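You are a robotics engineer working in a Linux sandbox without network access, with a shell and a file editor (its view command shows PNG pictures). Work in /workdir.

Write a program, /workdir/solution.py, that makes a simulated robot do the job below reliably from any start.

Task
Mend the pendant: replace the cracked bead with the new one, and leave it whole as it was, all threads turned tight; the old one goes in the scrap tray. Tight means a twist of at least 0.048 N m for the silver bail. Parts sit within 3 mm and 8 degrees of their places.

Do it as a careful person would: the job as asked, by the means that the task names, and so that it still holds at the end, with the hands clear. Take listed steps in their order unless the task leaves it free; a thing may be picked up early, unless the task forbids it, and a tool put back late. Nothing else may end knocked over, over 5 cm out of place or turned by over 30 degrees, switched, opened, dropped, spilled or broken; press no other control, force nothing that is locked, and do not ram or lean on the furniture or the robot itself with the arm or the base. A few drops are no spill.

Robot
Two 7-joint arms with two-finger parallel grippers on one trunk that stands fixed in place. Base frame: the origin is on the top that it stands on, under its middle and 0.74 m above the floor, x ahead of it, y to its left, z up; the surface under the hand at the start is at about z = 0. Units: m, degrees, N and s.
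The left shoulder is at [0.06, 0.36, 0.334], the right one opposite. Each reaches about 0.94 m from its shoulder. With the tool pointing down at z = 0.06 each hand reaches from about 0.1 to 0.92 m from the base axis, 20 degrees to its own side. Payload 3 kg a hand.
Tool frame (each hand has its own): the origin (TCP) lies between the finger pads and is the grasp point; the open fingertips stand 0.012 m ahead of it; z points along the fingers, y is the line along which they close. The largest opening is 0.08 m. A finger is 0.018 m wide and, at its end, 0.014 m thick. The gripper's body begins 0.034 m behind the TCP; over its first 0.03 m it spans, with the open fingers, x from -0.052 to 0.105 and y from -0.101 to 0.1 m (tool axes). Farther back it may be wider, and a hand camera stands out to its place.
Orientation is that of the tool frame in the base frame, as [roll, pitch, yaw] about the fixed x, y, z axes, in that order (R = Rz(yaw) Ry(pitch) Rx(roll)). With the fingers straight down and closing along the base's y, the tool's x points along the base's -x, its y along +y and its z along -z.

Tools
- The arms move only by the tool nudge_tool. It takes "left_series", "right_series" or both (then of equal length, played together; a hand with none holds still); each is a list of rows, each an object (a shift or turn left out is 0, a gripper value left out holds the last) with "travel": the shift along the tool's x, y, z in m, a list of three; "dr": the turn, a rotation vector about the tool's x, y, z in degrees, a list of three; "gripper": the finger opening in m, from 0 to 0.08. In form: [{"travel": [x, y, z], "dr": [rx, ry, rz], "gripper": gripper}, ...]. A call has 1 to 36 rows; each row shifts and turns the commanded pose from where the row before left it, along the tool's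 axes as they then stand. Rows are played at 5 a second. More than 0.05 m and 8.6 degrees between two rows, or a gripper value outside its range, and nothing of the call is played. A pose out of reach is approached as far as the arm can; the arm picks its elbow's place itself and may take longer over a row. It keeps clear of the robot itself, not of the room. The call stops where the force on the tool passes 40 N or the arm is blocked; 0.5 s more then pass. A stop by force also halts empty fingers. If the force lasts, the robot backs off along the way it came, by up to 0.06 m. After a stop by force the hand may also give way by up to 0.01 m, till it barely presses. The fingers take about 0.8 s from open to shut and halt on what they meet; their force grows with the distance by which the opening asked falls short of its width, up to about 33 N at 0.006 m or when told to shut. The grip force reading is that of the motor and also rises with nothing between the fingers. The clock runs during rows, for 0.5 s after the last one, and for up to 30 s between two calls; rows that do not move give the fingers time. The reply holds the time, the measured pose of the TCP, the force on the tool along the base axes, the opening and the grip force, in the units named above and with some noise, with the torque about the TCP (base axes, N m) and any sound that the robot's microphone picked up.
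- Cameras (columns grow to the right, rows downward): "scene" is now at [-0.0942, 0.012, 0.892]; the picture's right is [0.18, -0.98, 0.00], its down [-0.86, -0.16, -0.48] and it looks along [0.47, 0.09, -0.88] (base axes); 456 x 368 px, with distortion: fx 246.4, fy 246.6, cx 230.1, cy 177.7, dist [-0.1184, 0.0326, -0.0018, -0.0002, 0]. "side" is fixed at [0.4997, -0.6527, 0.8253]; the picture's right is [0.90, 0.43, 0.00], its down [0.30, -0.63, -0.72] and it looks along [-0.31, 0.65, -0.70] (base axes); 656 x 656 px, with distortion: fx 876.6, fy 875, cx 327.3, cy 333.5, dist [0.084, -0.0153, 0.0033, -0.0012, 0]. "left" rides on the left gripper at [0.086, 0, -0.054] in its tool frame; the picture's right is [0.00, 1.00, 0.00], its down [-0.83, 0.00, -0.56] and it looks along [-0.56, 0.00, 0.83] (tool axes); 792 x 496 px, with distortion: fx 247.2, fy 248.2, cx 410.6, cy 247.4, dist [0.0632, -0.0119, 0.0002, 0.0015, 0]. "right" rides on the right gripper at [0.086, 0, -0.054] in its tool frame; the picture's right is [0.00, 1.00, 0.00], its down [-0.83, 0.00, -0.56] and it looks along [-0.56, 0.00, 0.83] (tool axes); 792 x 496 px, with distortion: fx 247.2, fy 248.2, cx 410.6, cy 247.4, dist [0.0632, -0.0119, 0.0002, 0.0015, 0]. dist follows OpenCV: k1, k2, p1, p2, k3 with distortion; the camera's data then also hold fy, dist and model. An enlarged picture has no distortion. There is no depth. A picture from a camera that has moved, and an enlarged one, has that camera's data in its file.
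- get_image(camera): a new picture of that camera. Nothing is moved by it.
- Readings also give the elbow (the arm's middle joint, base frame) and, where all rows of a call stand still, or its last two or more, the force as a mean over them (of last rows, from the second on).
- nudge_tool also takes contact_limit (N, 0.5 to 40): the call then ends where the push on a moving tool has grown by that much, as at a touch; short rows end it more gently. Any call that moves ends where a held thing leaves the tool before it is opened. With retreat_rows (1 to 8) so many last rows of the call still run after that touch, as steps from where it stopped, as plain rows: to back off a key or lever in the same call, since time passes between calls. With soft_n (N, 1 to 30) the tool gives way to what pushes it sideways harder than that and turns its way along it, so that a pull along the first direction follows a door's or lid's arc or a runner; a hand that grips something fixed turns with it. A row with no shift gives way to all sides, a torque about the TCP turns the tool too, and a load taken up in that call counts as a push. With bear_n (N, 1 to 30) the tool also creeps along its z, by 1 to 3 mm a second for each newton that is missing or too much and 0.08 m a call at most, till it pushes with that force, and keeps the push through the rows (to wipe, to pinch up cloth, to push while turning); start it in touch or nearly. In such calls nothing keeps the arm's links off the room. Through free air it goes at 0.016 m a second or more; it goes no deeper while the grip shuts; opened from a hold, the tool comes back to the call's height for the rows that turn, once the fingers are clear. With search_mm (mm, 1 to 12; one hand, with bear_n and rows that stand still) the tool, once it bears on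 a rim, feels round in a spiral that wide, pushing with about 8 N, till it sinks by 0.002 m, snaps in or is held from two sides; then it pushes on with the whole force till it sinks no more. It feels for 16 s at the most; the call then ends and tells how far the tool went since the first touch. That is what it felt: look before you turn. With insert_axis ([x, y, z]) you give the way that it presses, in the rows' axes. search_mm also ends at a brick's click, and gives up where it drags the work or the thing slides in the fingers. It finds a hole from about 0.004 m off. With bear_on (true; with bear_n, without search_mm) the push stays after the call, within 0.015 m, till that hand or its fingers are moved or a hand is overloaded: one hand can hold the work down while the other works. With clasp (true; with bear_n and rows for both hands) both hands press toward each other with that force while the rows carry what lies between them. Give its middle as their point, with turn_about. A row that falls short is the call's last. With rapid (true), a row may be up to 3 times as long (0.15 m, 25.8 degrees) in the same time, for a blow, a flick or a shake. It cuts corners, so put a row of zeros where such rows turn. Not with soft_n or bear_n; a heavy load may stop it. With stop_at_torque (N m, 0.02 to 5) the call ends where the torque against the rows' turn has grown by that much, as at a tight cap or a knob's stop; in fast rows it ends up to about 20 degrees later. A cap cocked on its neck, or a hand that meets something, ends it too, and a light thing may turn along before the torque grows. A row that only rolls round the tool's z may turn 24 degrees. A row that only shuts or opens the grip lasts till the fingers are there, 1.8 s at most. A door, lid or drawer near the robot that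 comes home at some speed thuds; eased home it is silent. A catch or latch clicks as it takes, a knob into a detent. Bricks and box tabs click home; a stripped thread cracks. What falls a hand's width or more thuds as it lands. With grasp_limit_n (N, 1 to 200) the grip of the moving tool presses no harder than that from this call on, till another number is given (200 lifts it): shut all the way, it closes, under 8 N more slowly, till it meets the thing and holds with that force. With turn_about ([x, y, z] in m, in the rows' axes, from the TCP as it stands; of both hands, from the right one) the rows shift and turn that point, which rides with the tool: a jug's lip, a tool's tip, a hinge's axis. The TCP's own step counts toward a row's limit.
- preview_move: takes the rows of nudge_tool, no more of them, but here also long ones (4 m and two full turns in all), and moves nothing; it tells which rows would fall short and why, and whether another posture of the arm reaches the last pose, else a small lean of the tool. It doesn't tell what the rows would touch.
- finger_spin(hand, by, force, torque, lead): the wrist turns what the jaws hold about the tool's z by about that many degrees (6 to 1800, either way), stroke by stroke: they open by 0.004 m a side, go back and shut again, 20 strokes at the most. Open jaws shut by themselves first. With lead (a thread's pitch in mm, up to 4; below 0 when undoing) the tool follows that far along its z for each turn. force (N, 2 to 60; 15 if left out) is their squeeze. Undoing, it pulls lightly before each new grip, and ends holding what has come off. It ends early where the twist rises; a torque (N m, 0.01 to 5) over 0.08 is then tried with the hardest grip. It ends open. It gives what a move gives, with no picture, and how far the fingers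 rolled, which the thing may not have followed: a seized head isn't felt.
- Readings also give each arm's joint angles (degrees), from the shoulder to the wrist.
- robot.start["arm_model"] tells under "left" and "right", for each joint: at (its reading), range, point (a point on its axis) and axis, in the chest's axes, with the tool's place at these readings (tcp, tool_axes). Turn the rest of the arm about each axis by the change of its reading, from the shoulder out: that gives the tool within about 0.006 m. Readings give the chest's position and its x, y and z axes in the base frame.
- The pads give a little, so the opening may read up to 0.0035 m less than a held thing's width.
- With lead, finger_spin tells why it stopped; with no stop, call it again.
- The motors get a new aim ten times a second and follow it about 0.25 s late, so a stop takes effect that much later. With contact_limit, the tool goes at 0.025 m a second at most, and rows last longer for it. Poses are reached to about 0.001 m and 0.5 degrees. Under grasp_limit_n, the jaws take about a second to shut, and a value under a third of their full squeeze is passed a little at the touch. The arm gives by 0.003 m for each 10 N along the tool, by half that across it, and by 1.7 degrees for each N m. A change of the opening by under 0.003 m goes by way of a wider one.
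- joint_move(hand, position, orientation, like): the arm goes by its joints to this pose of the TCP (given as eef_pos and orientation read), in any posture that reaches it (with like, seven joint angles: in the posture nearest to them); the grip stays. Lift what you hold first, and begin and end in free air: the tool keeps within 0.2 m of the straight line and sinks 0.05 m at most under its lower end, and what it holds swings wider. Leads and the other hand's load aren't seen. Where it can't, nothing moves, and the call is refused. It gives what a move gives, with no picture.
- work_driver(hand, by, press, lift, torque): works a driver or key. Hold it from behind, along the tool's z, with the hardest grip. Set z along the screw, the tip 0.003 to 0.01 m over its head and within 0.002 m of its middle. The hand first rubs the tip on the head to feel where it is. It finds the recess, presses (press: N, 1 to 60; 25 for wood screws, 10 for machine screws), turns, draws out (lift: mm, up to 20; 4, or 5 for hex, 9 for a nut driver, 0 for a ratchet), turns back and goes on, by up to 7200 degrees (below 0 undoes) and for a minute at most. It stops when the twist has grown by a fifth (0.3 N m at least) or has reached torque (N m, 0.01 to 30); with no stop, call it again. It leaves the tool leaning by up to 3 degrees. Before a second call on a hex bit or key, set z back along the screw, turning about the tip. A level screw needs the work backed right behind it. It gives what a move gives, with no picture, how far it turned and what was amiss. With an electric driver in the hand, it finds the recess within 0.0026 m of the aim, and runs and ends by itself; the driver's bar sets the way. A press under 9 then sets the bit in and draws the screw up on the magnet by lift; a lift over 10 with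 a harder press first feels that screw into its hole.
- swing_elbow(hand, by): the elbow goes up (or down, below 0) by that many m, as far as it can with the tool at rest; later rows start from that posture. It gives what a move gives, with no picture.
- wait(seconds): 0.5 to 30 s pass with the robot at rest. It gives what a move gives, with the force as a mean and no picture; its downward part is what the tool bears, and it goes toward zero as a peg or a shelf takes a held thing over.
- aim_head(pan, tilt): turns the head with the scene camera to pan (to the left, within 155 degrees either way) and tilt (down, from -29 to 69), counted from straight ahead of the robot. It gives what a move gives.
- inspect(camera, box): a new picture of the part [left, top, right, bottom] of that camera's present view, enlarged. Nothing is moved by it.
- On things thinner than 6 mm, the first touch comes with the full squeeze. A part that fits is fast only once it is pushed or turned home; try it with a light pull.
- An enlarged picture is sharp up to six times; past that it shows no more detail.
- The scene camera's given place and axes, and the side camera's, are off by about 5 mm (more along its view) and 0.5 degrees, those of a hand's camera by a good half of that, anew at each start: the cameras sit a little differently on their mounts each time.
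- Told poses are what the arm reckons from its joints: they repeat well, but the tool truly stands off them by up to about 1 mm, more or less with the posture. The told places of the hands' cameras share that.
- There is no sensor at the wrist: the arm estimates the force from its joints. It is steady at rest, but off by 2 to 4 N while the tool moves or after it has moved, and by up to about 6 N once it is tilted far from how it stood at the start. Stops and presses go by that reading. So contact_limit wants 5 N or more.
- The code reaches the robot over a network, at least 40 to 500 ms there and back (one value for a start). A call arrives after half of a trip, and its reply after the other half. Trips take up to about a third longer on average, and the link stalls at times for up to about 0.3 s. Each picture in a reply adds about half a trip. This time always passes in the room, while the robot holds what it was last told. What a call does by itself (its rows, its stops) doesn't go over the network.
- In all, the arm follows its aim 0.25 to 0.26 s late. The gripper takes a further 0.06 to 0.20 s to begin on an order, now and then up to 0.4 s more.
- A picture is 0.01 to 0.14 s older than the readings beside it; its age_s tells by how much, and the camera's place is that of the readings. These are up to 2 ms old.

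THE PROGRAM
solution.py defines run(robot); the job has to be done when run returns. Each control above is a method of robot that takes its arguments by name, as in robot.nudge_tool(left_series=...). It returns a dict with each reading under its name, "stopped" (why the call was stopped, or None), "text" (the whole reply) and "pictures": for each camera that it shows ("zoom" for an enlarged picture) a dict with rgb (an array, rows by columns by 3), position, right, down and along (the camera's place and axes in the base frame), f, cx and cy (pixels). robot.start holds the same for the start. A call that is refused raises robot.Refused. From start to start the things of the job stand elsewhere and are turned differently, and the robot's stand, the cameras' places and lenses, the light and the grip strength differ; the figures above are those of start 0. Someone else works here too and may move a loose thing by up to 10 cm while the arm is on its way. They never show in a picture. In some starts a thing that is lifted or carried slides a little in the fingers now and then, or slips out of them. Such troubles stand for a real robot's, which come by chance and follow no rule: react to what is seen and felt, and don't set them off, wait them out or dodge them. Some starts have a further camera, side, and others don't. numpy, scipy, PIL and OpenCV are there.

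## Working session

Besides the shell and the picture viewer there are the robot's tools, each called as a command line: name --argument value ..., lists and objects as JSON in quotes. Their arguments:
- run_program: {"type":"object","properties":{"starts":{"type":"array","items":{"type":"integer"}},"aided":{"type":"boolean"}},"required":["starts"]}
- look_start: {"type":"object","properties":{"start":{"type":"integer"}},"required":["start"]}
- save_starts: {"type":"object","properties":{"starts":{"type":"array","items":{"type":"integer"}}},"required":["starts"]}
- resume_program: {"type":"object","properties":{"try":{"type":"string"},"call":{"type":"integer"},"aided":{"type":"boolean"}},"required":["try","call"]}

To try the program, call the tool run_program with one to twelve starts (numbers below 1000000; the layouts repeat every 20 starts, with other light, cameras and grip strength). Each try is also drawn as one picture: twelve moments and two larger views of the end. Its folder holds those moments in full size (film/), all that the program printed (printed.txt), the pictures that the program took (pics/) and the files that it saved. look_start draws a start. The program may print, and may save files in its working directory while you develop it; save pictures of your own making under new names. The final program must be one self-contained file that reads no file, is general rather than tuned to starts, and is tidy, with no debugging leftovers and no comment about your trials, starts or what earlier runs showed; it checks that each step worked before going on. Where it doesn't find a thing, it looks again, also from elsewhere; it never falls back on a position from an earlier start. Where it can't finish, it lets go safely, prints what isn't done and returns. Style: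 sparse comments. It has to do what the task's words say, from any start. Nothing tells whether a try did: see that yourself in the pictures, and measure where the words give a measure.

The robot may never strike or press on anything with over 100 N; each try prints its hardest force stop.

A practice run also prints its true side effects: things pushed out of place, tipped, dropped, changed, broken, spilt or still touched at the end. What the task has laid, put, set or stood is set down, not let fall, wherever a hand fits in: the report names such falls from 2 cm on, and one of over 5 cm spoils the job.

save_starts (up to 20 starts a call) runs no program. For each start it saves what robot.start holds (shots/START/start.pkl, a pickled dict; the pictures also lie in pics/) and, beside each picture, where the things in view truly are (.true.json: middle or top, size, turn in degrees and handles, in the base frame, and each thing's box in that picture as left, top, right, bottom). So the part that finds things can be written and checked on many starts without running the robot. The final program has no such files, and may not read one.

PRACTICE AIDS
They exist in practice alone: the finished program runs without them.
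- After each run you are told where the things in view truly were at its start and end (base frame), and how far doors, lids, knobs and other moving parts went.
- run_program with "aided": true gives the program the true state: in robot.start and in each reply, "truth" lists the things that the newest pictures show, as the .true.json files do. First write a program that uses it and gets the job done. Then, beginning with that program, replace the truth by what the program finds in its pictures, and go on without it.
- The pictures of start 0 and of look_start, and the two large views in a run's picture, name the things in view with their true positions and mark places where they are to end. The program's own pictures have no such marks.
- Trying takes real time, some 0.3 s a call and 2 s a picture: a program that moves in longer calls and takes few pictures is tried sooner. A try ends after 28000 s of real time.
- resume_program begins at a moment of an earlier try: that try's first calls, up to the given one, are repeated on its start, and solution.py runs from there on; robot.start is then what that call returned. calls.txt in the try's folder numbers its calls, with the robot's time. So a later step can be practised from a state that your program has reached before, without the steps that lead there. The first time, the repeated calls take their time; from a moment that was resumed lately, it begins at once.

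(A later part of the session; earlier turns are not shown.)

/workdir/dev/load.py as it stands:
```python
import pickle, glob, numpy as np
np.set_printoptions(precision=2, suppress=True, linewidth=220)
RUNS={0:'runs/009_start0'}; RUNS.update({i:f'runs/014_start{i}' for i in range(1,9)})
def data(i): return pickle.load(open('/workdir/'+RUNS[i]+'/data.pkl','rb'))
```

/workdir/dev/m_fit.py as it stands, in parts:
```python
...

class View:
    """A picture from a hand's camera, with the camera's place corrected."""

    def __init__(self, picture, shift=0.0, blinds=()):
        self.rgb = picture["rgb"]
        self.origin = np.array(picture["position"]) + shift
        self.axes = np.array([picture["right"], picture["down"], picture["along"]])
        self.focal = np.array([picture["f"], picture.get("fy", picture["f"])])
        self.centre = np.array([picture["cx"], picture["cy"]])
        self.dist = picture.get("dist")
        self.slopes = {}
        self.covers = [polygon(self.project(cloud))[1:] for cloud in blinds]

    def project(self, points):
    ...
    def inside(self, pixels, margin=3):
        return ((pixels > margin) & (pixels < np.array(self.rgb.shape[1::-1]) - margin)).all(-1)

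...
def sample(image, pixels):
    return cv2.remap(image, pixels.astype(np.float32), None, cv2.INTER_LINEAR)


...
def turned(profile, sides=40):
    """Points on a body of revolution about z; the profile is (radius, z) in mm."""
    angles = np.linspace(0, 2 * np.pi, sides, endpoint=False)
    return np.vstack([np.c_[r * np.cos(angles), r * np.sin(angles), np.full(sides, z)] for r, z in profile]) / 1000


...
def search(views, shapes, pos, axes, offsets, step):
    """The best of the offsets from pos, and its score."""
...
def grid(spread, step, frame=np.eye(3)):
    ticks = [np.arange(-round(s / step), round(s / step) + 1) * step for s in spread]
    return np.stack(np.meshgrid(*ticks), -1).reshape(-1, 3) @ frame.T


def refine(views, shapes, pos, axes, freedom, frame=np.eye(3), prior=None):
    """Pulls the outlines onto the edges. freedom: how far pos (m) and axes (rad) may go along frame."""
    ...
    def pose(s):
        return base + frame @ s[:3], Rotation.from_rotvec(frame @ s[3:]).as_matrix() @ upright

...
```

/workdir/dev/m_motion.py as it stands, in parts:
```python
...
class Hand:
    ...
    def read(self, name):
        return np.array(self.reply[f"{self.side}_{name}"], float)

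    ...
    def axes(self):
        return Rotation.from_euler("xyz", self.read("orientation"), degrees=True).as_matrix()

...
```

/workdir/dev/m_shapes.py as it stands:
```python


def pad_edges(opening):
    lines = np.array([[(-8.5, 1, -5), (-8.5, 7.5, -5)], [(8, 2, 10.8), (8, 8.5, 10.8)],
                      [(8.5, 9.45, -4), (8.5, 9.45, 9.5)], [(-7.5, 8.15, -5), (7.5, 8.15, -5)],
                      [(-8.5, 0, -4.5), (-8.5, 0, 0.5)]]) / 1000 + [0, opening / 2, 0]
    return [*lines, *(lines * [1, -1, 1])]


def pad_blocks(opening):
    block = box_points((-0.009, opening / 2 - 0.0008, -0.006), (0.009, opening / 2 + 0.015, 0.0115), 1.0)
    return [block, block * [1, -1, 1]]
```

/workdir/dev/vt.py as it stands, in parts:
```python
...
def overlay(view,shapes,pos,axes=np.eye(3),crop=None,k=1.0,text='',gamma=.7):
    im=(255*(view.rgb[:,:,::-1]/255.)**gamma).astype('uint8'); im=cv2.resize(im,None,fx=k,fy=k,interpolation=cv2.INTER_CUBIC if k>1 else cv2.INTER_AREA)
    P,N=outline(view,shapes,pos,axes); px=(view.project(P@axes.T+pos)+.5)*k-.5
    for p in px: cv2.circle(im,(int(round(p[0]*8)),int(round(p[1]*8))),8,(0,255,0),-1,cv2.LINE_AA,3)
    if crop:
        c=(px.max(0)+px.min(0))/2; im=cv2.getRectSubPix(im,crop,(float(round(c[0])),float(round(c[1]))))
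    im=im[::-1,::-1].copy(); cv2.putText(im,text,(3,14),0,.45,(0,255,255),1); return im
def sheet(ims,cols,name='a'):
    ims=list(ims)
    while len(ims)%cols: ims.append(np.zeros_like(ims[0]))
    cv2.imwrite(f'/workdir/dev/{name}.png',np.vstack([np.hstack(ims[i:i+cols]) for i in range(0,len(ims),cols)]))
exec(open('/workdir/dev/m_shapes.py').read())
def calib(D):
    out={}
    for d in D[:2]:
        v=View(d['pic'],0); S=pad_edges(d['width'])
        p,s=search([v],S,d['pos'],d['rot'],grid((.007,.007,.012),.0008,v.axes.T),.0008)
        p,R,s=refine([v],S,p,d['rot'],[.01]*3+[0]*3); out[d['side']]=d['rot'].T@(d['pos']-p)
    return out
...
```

```bash
cd /workdir/dev
python3 - <<'EOF'
s=open('m_fit.py').read()
a=s.index('class View'); b=s.index('        self.focal')
s=s[:a]+'''class View:
    """A picture taken from origin; the rows of axes are its right, down and along."""

    def __init__(self, picture, origin, axes, blinds=()):
        self.rgb, self.origin, self.axes = picture["rgb"], origin, axes
'''+s[b:]
open('m_fit.py','w').write(s)
s=open('vt.py').read()
s=s[:s.index('def calib')]+'''LENS=np.array([.086,0,-.054])
def calib(D):
    out={}
    for d in D[:2]:
        A=np.array([d['pic'][k] for k in('right','down','along')])
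        v=View(d['pic'],d['pos']+d['rot']@LENS,A); S=pad_edges(d['width'])
        p,s=search([v],S,d['pos'],d['rot'],grid((.007,.007,.012),.0008,v.axes.T),.0008)
        p,R,s=refine([v],S,p,d['rot'],[.01]*3+[0]*3); out[d['side']]=LENS+d['rot'].T@(d['pos']-p),A@d['rot']
    return out
def views(i):
    D=data(i); c=calib(D)
    for d in D:
        l,A=c[d['side']]
        d['view']=View(d['pic'],d['pos']+d['rot']@l,A@d['rot'].T,[b@d['rot'].T+d['pos'] for b in pad_blocks(d['width'])]); d['start']=i
    return D
'''
open('vt.py','w').write(s)
open('m_shapes.py','a').write('''

def bead_shapes(radius, height):
    """The mouth of the bore, the liner's rim and the rounded body, about the bead's middle."""
    half = height / 2
    corner = min(2.7, 0.5 * half)
    arc = np.radians([0, 20, 40, 60])
    profile = [(radius - corner * (1 - np.cos(a)), s * (half - corner * (1 - np.sin(a)))) for a in arc for s in (1, -1)]
    return [turned([(3.4, half)]), turned([(3.95, half)]), turned(profile)]


BAIL_SHAPES = [turned([(5.95, 5.3)]), turned([(5.95, 5.3), (7.0, 4.3)]), turned([(7.5, 1.8)]),
               turned([(7.5, 1.8), (7.5, -5.2)])]
PIN_SHAPES = [turned([(2.0, -1.6), (1.6, -0.9), (0.9, -0.5), (2.0, -6.8)], 20)]
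''')
EOF
cat > t7.py <<'EOF'
from vt import *
ALL=[d for i in range(9) for d in views(i)]
B={'pink bead':(7,10),'black bead':(7.8,11),'amber bead':(9,13),'new bead':(11,16),'silver bail':(7.5,12)}
ims=[]
def fit(vs,S,c,sp=(.004,.004,0)):
    p,s=search(vs,S,c,np.eye(3),grid(sp,.0004),.0004); return refine(vs,S,p,np.eye(3),[.01,.01,.01*(sp[2]>0),0,0,0])
for n,(R,h) in B.items():
    S=bead_shapes(R,h) if 'bead' in n else BAIL_SHAPES
    for kinds in (('parked','pick'),('off','over','low','picked')):
        E=[];Sc=[];I=[]
        for d in ALL:
            if d['tag'] in [k+' '+n for k in kinds]:
                c=np.array(d['truth'][n]['centre'])
                if n=='silver bail': c[2]-=.0054
                if kinds[0]=='parked': c[2]=.008+h/2000
                if not d['view'].inside(d['view'].project(c),100): continue
                p,_,s=fit([d['view']],S,c); E.append(d['rot'].T@(p-c)*1000); Sc.append(s); I.append((d,p))
        E=np.array(E); print(n,kinds[0],len(E),'mean',E.mean(0),'sd',E.std(0),'max',np.abs(E).max(0),'score',np.percentile(Sc,[0,20,50]))
        for k in (np.abs(E).max(1).argmax(),np.argmin(Sc)): ims.append(overlay(I[k][0]['view'],S,I[k][1],crop=(260,280),k=(9 if kinds[0]=='parked' else 7)/R,text=f"{I[k][0]['start']} {I[k][0]['tag']} {Sc[k]:.2f}"))
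E=[];Sc=[];I=[]
for d in ALL:
    if d['tag'].split()[0] in('top','pin') :
        c=np.r_[d['truth']['pendant vice']['centre'][:2],.140]; p,_,s=fit([d['view']],PIN_SHAPES,c); E.append(d['rot'].T@(p-c)*1000); Sc.append(s); I.append((d,p))
E=np.array(E); print('pin',len(E),'mean',E.mean(0),'sd',E.std(0),'max',np.abs(E).max(0),'score',np.percentile(Sc,[0,20,50]))
for k in (*np.argsort(-np.abs(E).max(1))[:2],*np.argsort(Sc)[:2]): ims.append(overlay(I[k][0]['view'],PIN_SHAPES,I[k][1],crop=(260,280),k=1.5,text=f"{I[k][0]['start']} {I[k][0]['tag']} {Sc[k]:.2f}"))
for i in range(9):
    vs=[d for d in ALL if d['start']==i and d['tag'] in('top b cracked','top cracked')]
    if vs:
        c=np.r_[vs[0]['truth']['pendant vice']['centre'][:2],.140]; p,_,s=fit([d['view'] for d in vs],PIN_SHAPES,c,(.003,.003,.002)); print('pin 2 views',i,(p-c)*1000,round(s,2))
    vs=[d for d in ALL if d['start']==i and d['tag'] in('stack a','stack b')]
    c=np.r_[vs[0]['truth']['pendant vice']['centre'][:2],.140]; p,_,s=fit([d['view'] for d in vs],BAIL_SHAPES,c,(.003,.003,.002)); print('     bail 2 views',i,(p-c)*1000,round(s,2))
sheet(ims,6)
EOF
python3 t7.py
```

```text
bash:  3126 Killed                     python3 t7.py
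```

View /workdir/dev/a.png

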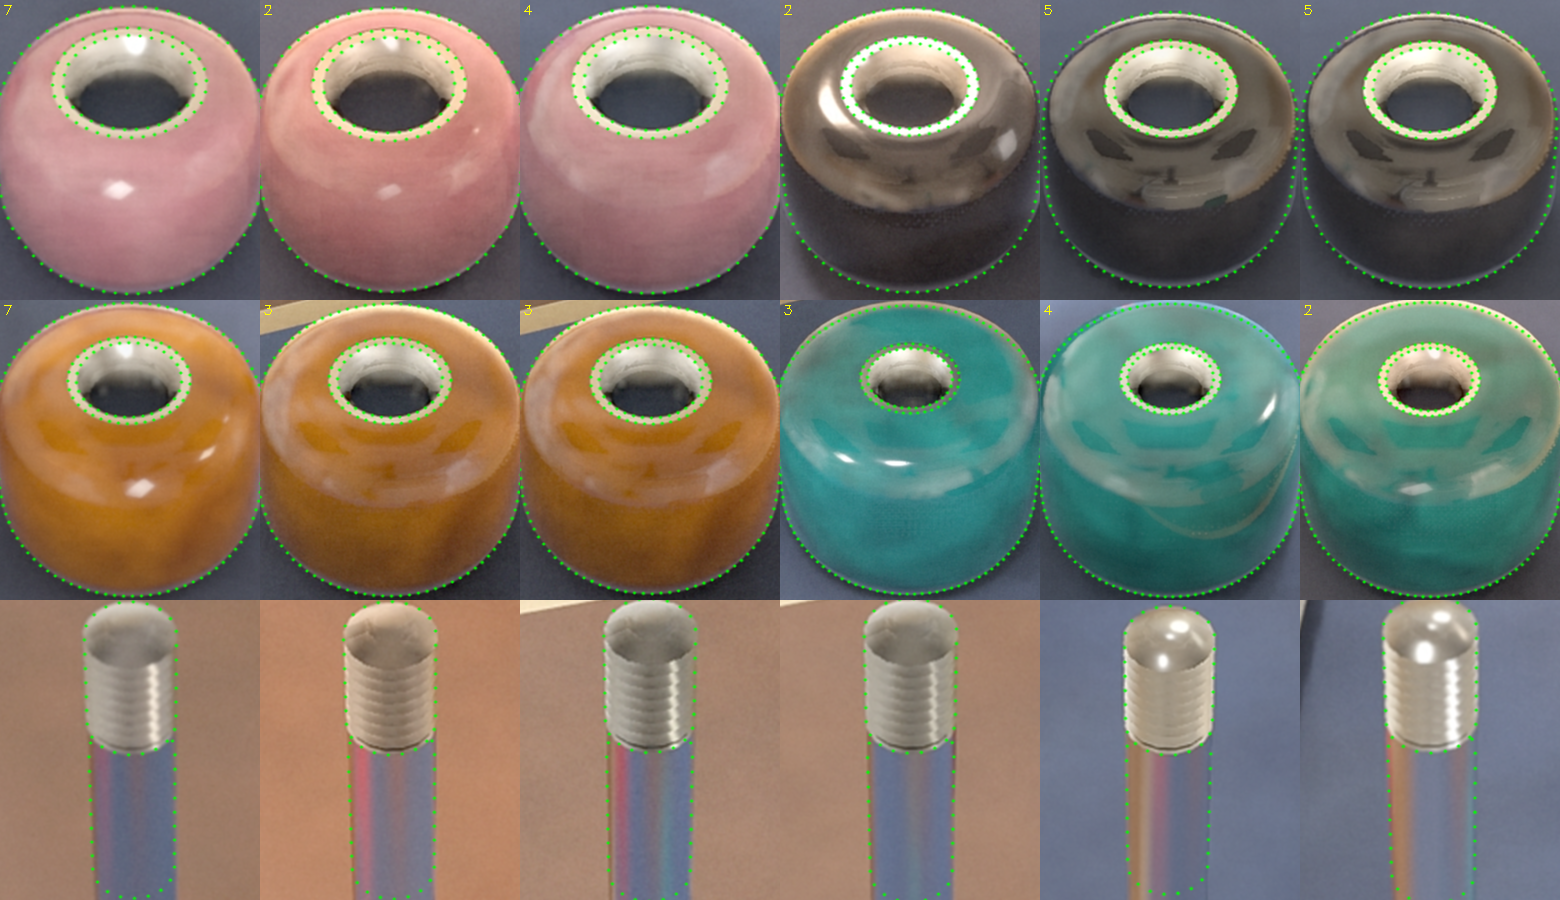

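```bash
cd /workdir/dev; free -m | head -2; sed -i 's#    p,s=search(vs,S,c,np.eye(3),grid(sp,.0004),.0004); return refine(vs,S,p,np.eye(3),\[.01,.01,.01\*(sp\[2\]>0),0,0,0\])#    p,s=search(vs,S,c,np.eye(3),grid(sp,.0004),.0004); r=refine(vs,S,p,np.eye(3),[.01,.01,.01*(sp[2]>0),0,0,0]); [v.slopes.clear() for v in vs]; return r#' t7.py; time python3 t7.py
```

```text
               total        used        free      shared  buff/cache   available
Mem:            3984         275        3798          13          67        3708
pink bead parked 14 mean [ 0.62 -0.2   0.  ] sd [0.47 0.25 0.  ] max [1.37 0.68 0.01] score [0.77 0.78 0.79]
pink bead off 28 mean [ 0.72 -0.04  0.  ] sd [0.56 0.32 0.  ] max [1.82 0.84 0.01] score [0.71 0.78 0.81]
black bead parked 11 mean [ 0.01 -0.2   0.  ] sd [0.52 0.55 0.  ] max [0.92 1.12 0.01] score [0.7  0.73 0.75]
black bead off 25 mean [ 0.57 -0.12  0.  ] sd [0.6  0.38 0.  ] max [2.   1.13 0.01] score [0.71 0.8  0.84]
amber bead parked 11 mean [0.43 0.21 0.  ] sd [0.39 0.4  0.  ] max [1.29 0.72 0.01] score [0.71 0.75 0.75]
amber bead off 22 mean [1.01 0.13 0.  ] sd [0.52 0.32 0.  ] max [2.01 0.7  0.01] score [0.56 0.61 0.68]
new bead parked 6 mean [ 0.44 -0.04 -0.  ] sd [0.35 0.23 0.  ] max [0.88 0.43 0.  ] score [0.54 0.63 0.71]
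new bead off 12 mean [ 1.    0.15 -0.  ] sd [0.35 0.31 0.  ] max [1.57 0.72 0.01] score [0.54 0.6  0.64]
silver bail parked 13 mean [ 0.6  -0.26  0.  ] sd [0.24 0.49 0.  ] max [1.13 1.05 0.01] score [0.69 0.72 0.73]
silver bail off 26 mean [ 1.02 -0.08 -0.  ] sd [0.55 0.32 0.  ] max [1.93 1.01 0.01] score [0.55 0.61 0.64]
pin 70 mean [ 0.66  0.21 -0.  ] sd [0.79 0.28 0.  ] max [2.78 0.85 0.02] score [0.57 0.67 0.71]
pin 2 views 0 [-0.33  0.28  0.13] 0.72
     bail 2 views 0 [-0.28 -0.24 -0.69] 0.63
     bail 2 views 1 [ 0.09 -0.09 -0.86] 0.66
pin 2 views 2 [-0.41  0.43 -0.31] 0.62
     bail 2 views 2 [-0.56 -0.06 -0.61] 0.64
pin 2 views 3 [ 0.14  0.21 -0.03] 0.7
     bail 2 views 3 [ 0.06 -0.22 -0.63] 0.62
pin 2 views 4 [0.15 0.4  0.05] 0.69
     bail 2 views 4 [ 0.31  0.3  -0.57] 0.65
pin 2 views 5 [-0.09  0.21 -0.07] 0.78
     bail 2 views 5 [ 0.03 -0.15 -0.54] 0.67
     bail 2 views 6 [ 0.13 -0.06 -0.93] 0.68
pin 2 views 7 [-0.05  0.63  0.04] 0.72
     bail 2 views 7 [-0.04  0.32 -0.82] 0.66
     bail 2 views 8 [-0.04  0.13 -0.71] 0.7
real	0m8.280s
user	0m7.753s
sys	0m0.758s
```

View /workdir/dev/a.png

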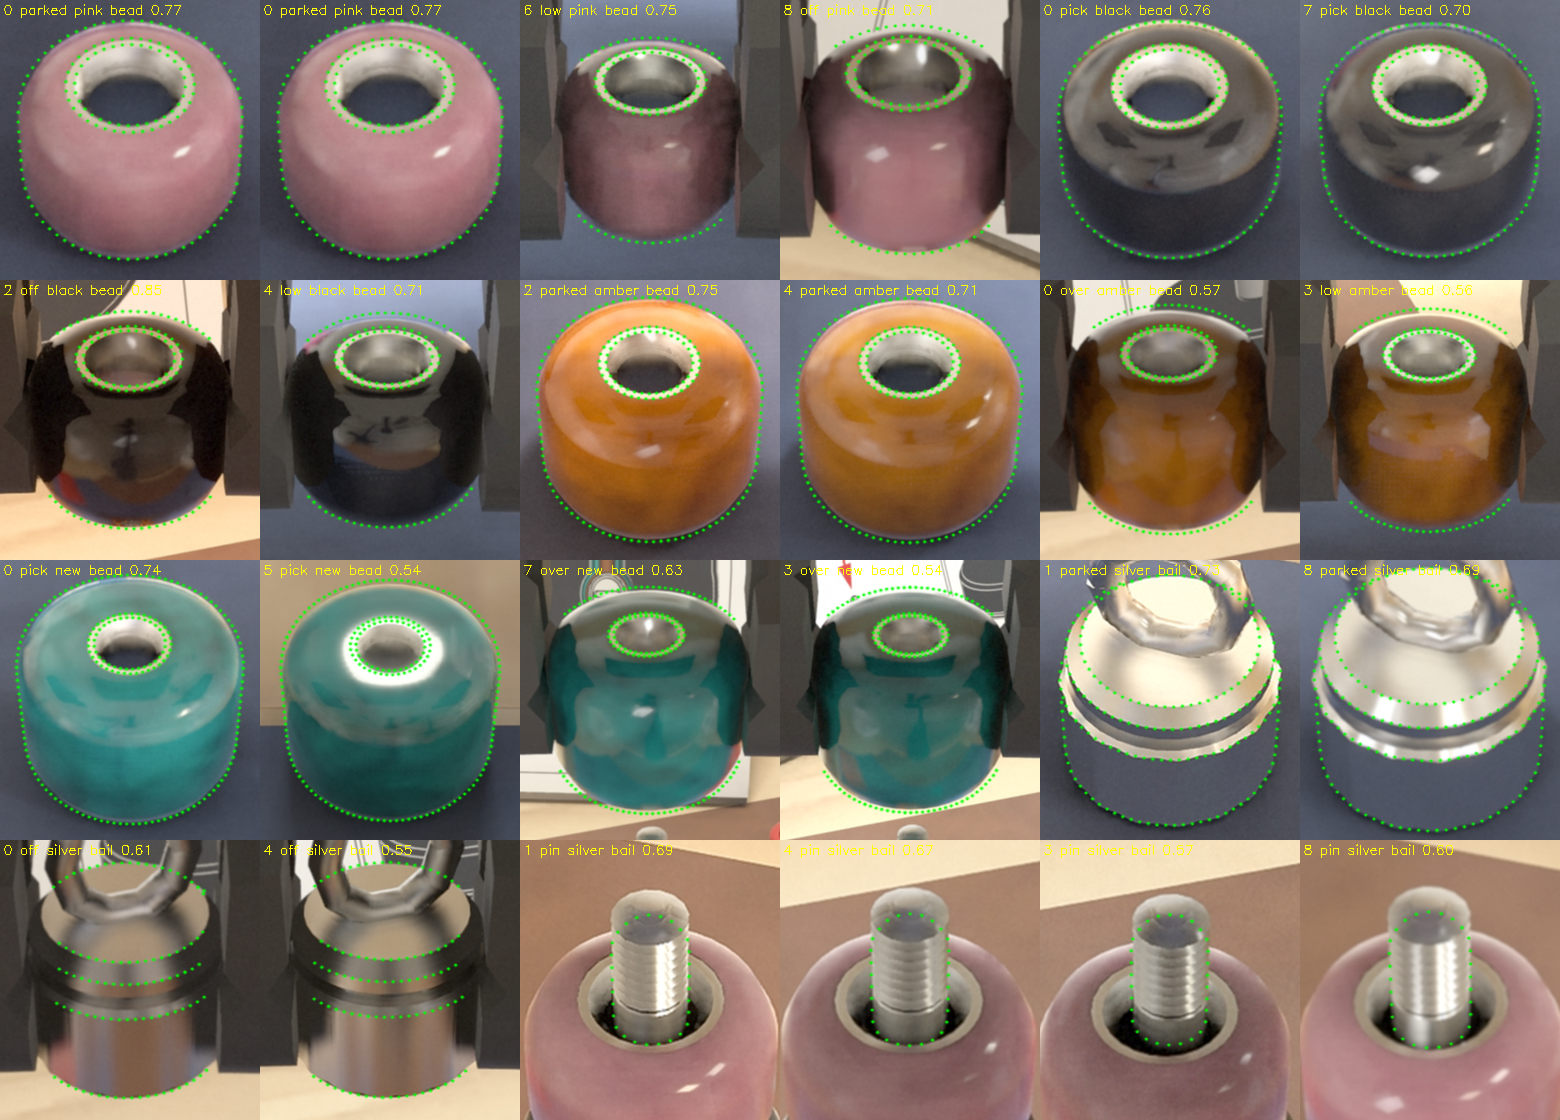

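```bash
cd /workdir/dev; python3 - <<'EOF'
s=open('m_shapes.py').read()
s=s.replace('''[[(-8.5, 1, -5), (-8.5, 7.5, -5)], [(8, 2, 10.8), (8, 8.5, 10.8)],
                      [(8.5, 9.45, -4), (8.5, 9.45, 9.5)], [(-7.5, 8.15, -5), (7.5, 8.15, -5)],
                      [(-8.5, 0, -4.5), (-8.5, 0, 0.5)]]''','''[[(-8.5, 1, -5.55), (-8.5, 7.5, -5.55)], [(8, 2, 10.25), (8, 8.5, 10.25)],
                      [(8.5, 9.45, -4.5), (8.5, 9.45, 9)], [(-7.5, 8.15, -5.55), (7.5, 8.15, -5.55)],
                      [(-8.5, 0, -5), (-8.5, 0, 0)]]''')
s=s.replace("corner = min(2.7, 0.5 * half)","corner = 0.5 * half")
s=s[:s.index('PIN_SHAPES')]+'''PIN_SHAPES = [turned([(0.9, 0), (1.6, -0.4), (1.95, -1.1)], 20), turned([(2.0, -1.1), (2.0, -6.2)], 20)]
'''
open('m_shapes.py','w').write(s)
EOF
python3 t7.py; cp a.png b.png; cat > t8.py <<'EOF'
from vt import *
ims=[]
for i in range(9):
    D=views(i); v=D[2]['view']
    x,y=np.meshgrid(np.arange(.5,.06,-.0012),np.arange(.33,-.33,-.0012),indexing='ij')
    ims.append(sample(v.rgb,v.project(np.stack([x,y,x*0+.008],-1)))[:,:,::-1])
sheet(ims,3)
EOF
python3 t8.py
```

```text
pink bead parked 14 mean [ 0.13 -0.2   0.  ] sd [0.48 0.24 0.  ] max [0.91 0.66 0.01] score [0.78 0.79 0.8 ]
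pink bead off 28 mean [-0.03 -0.03  0.  ] sd [0.55 0.32 0.  ] max [1.08 0.82 0.01] score [0.74 0.81 0.83]
black bead parked 11 mean [-0.54 -0.2   0.  ] sd [0.54 0.54 0.  ] max [1.62 1.13 0.01] score [0.7  0.72 0.76]
black bead off 25 mean [-0.16 -0.12  0.  ] sd [0.6  0.38 0.  ] max [1.79 1.11 0.01] score [0.75 0.83 0.85]
amber bead parked 11 mean [-0.08  0.21 -0.  ] sd [0.4  0.39 0.  ] max [0.78 0.72 0.  ] score [0.79 0.8  0.81]
amber bead off 22 mean [0.25 0.13 0.  ] sd [0.5  0.32 0.  ] max [1.31 0.68 0.  ] score [0.77 0.82 0.84]
new bead parked 6 mean [ 0.03 -0.05 -0.  ] sd [0.31 0.24 0.  ] max [0.45 0.45 0.  ] score [0.67 0.7  0.71]
new bead off 12 mean [ 0.26  0.14 -0.  ] sd [0.33 0.3  0.  ] max [0.86 0.66 0.  ] score [0.73 0.75 0.8 ]
silver bail parked 13 mean [ 0.14 -0.25  0.  ] sd [0.25 0.49 0.  ] max [0.68 1.03 0.01] score [0.69 0.72 0.73]
silver bail off 26 mean [ 0.31 -0.09 -0.  ] sd [0.55 0.32 0.  ] max [1.26 1.02 0.01] score [0.56 0.59 0.63]
pin 70 mean [0.28 0.21 0.  ] sd [0.34 0.28 0.  ] max [0.94 0.85 0.01] score [0.59 0.64 0.67]
pin 2 views 0 [-0.34  0.29  0.16] 0.66
     bail 2 views 0 [-0.28 -0.24 -0.18] 0.63
     bail 2 views 1 [ 0.09 -0.09 -0.33] 0.66
pin 2 views 2 [-0.46  0.43 -0.24] 0.57
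     bail 2 views 2 [-0.56 -0.06 -0.07] 0.64
pin 2 views 3 [0.13 0.25 0.01] 0.64
     bail 2 views 3 [ 0.06 -0.22 -0.11] 0.62
pin 2 views 4 [ 0.15  0.37 -0.07] 0.6
     bail 2 views 4 [ 0.31  0.3  -0.03] 0.65
pin 2 views 5 [-0.09  0.21 -0.05] 0.74
     bail 2 views 5 [ 0.03 -0.15 -0.02] 0.67
     bail 2 views 6 [ 0.13 -0.06 -0.43] 0.68
pin 2 views 7 [-0.09  0.63  0.07] 0.67
     bail 2 views 7 [-0.05  0.31 -0.33] 0.66
     bail 2 views 8 [-0.03  0.13 -0.13] 0.7
```

View /workdir/dev/a.png

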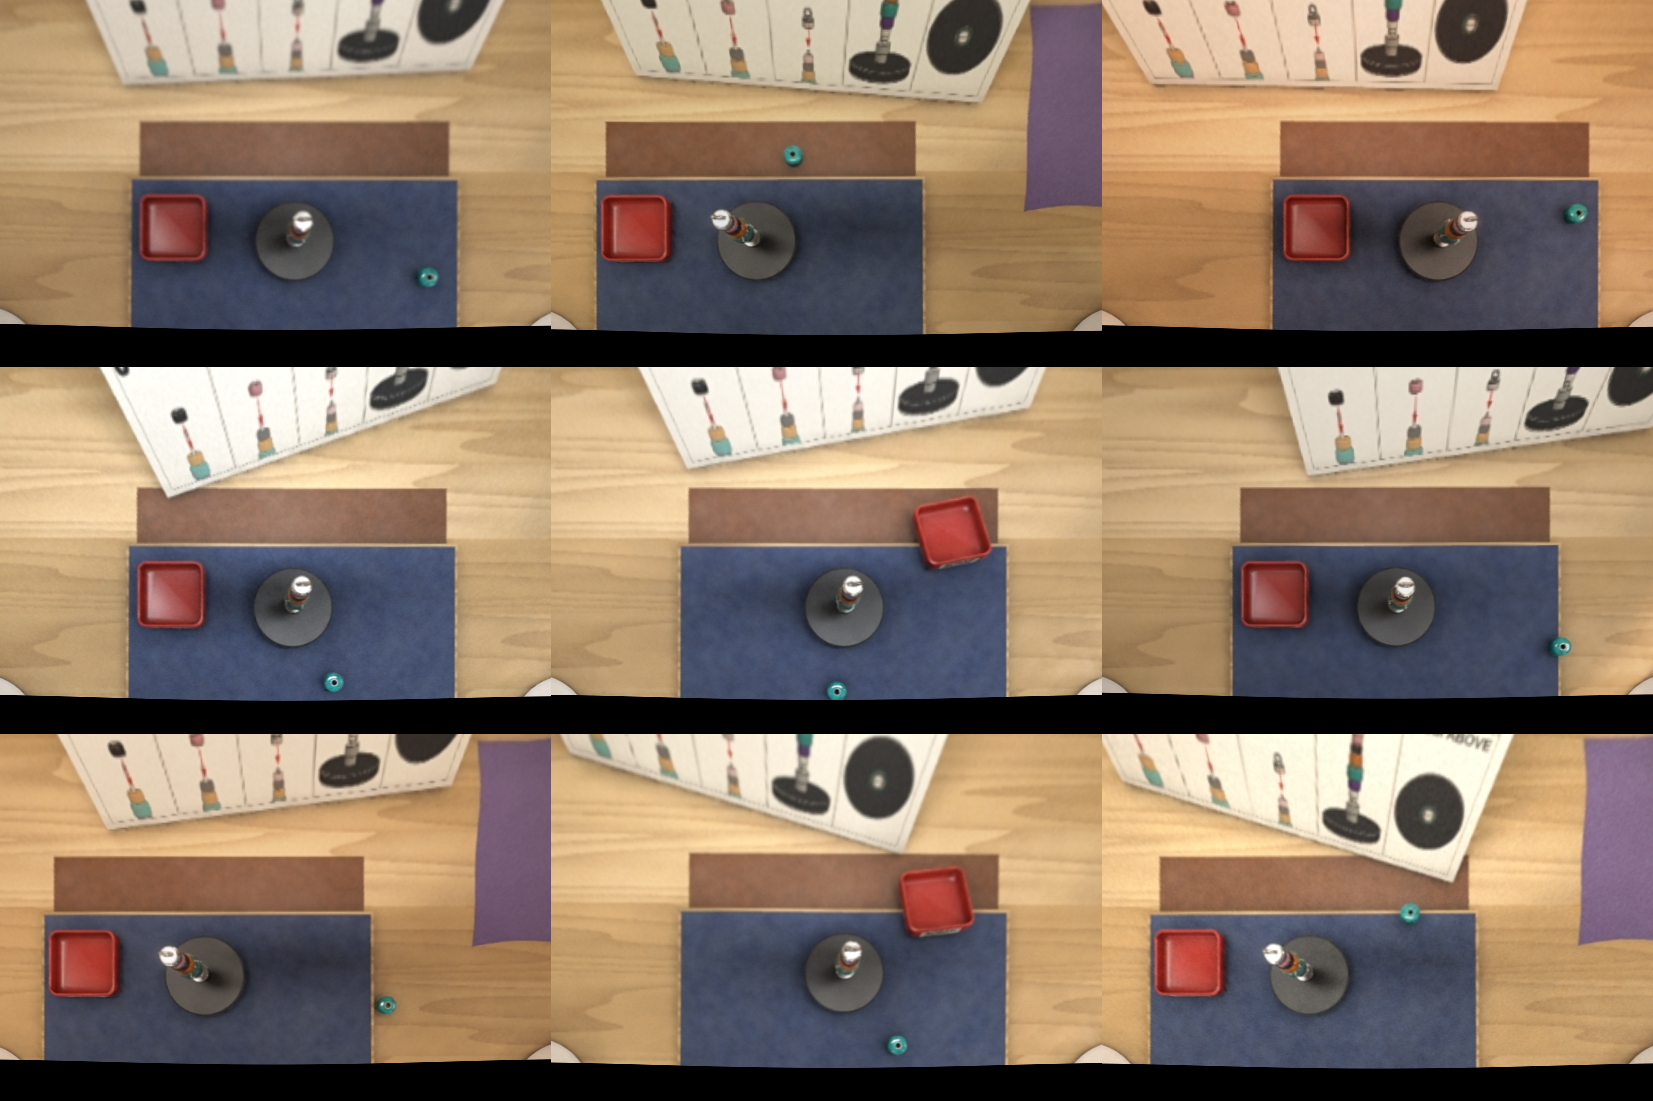

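```bash
cd /workdir/dev; cat > t9.py <<'EOF'
from vt import *
T={}
for i in range(9):
    D=views(i); v=D[2]['view']; t=D[-1]['truth']; t0=D[2]['truth']; Y=t['pendant vice']['centre'][1]
    def col(v,p,r):
        P=np.array(p)+np.random.randn(300,3)*[r,r,0]; c=np.log(sample(v.rgb,v.project(P)[None])[0]+4.); return np.median(c,0)
    L=t0['pendant leaflet']
    S={'board':col(v,[.14,Y+.1,.008],.01),'mat':col(v,[.33,Y+.1,0],.005),'wood':col(v,[.2,Y-.24,0],.01),'wood2':col(v,[.33,Y+.23,0],.005),'tray':col(v,t0['scrap tray']['centre'],.01),'vice':col(v,[.18,Y,.023],.003),'paper':col(v,L['centre'],.03),'teal':col(v,t0['new bead']['centre'],.004)}
    for d in D:
        if d['tag'].startswith('parked'):
            n=d['tag'][7:]; S[n]=col(d['view'],d['truth'][n]['centre'],.003); S['board close']=col(d['view'],np.array(d['truth'][n]['centre'])+d['rot']@[0,.018,.005],.002)
    for k,c in S.items():
        b=S['board']; T.setdefault(k,[]).append([c[0]-c[1],c[2]-c[1],c.mean(),c[0]-c[1]-b[0]+b[1],c[2]-c[1]-b[2]+b[1],c.mean()-b.mean()])
for k,a in T.items():
    a=np.array(a); print(f'{k:12s}','abs',a.min(0)[:3],a.max(0)[:3],' rel',a.min(0)[3:],a.max(0)[3:])
EOF
python3 t9.py; python3 - <<'EOF'
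import json,glob
for i in range(20):
    T={}
    for f in glob.glob(f'/workdir/shots/{i}/**/*.true.json',recursive=True):
        j=json.load(open(f)); j=j if isinstance(j,list) else j.get('things',j)
        for t in j:
            if 'centre' in t: T[t['name']]=t
    g=lambda n:(T[n]['centre'],T[n]['yaw'],T[n].get('tilt')) if n in T else None
    print(i,g('pendant vice') and g('pendant vice')[0][1],g('new bead'),g('scrap tray'),g('pendant leaflet'))
EOF
```

```text
board        abs [-0.14  0.17  4.28] [0.01 0.3  4.54]  rel [0. 0. 0.] [0. 0. 0.]
mat          abs [ 0.27 -0.3   4.54] [ 0.4  -0.18  4.81]  rel [ 0.39 -0.51  0.22] [ 0.44 -0.47  0.42]
wood         abs [ 0.17 -0.4   4.75] [ 0.29 -0.29  5.1 ]  rel [ 0.28 -0.61  0.43] [ 0.33 -0.57  0.74]
wood2        abs [ 0.13 -0.34  5.13] [ 0.22 -0.24  5.35]  rel [ 0.2  -0.55  0.77] [ 0.28 -0.51  0.94]
tray         abs [ 0.64 -0.18  4.42] [ 0.98 -0.03  4.71]  rel [ 0.74 -0.38  0.06] [ 1.07 -0.31  0.23]
vice         abs [-0.03 -0.11  4.41] [0.13 0.03 4.7 ]  rel [ 0.11 -0.29  0.08] [ 0.14 -0.26  0.22]
paper        abs [ 0.   -0.12  5.35] [ 0.11 -0.01  5.55]  rel [ 0.09 -0.33  0.98] [ 0.15 -0.29  1.13]
teal         abs [-0.86 -0.11  4.63] [-0.36  0.02  4.94]  rel [-0.74 -0.31  0.27] [-0.31 -0.28  0.46]
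silver bail  abs [ 0.02 -0.19  5.15] [ 0.15 -0.1   5.29]  rel [ 0.06 -0.47  0.61] [ 0.24 -0.31  0.97]
board close  abs [-0.08  0.12  4.13] [0.06 0.23 4.49]  rel [-0.04 -0.13 -0.37] [0.07 0.01 0.21]
pink bead    abs [ 0.4  -0.1   4.76] [0.54 0.03 4.99]  rel [ 0.45 -0.33  0.23] [ 0.58 -0.19  0.65]
black bead   abs [ 0.09 -0.15  3.9 ] [0.19 0.   4.07]  rel [ 0.17 -0.34 -0.58] [ 0.23 -0.27 -0.21]
amber bead   abs [ 0.58 -1.    4.21] [ 0.72 -0.75  4.42]  rel [ 0.7  -1.24 -0.27] [ 0.74 -1.01  0.11]
0 None ([0.169, -0.175, 0.016], 171.0, 0) None ([0.507, -0.018, 0.133], -88.0, 0)
1 None ([0.313, 0.039, 0.008], -154.0, 0) None ([0.492, 0.013, 0.133], -95.0, 0)
2 None ([0.243, -0.232, 0.016], 60.0, 0) ([0.225, 0.07, 0.017], -90.0, 0) ([0.495, 0.064, 0.133], -91.0, 0)
3 None ([0.124, -0.068, 0.016], 159.0, 0) None ([0.506, -0.036, 0.133], -71.0, 0)
4 None ([0.113, -0.012, 0.016], 138.0, 0) ([0.298, -0.145, 0.016], -78.0, 9) ([0.512, -0.021, 0.133], -80.0, 0)
5 None ([0.164, -0.212, 0.016], -7.0, 0) None ([0.496, -0.109, 0.133], -82.0, 0)
6 None ([0.176, -0.133, 0.008], -124.0, 0) None ([0.512, 0.005, 0.133], -83.0, 0)
7 None ([0.127, -0.083, 0.016], 21.0, 0) ([0.295, -0.126, 0.016], -83.0, 10) ([0.509, 0.084, 0.133], -107.0, 0)
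8 None ([0.282, -0.036, 0.016], 92.0, 0) None ([0.479, 0.083, 0.133], -107.0, 0)
9 None ([0.319, -0.193, 0.008], -164.0, 180) None ([0.513, -0.017, 0.133], -87.0, 0)
10 None ([0.149, -0.115, 0.016], 45.0, 0) None ([0.495, 0.21, 0.133], -100.0, 0)
11 None ([0.304, -0.11, 0.008], 65.0, 0) None ([0.482, -0.027, 0.133], -103.0, 0)
12 None ([0.286, -0.004, 0.016], -77.0, 0) None ([0.504, -0.013, 0.133], -74.0, 0)
13 None ([0.288, -0.056, 0.016], 30.0, 0) ([0.221, -0.249, 0.017], -173.0, 0) ([0.519, -0.076, 0.133], -102.0, 0)
14 None ([0.256, -0.116, 0.016], -45.0, 0) None ([0.501, -0.007, 0.133], -108.0, 0)
15 None ([0.287, 0.076, 0.016], -164.0, 0) None ([0.507, 0.077, 0.133], -99.0, 0)
16 None ([0.123, -0.039, 0.016], -178.0, 0) None ([0.512, -0.034, 0.133], -82.0, 0)
17 None ([0.217, -0.101, 0.016], 100.0, 0) None ([0.5, 0.007, 0.133], -76.0, 0)
18 None ([0.253, -0.167, 0.016], -152.0, 0) None ([0.481, 0.06, 0.133], -81.0, 0)
19 None ([0.203, -0.112, 0.016], -21.0, 0) ([0.225, 0.22, 0.017], -90.0, 0) ([0.487, 0.131, 0.133], -76.0, 0)
```

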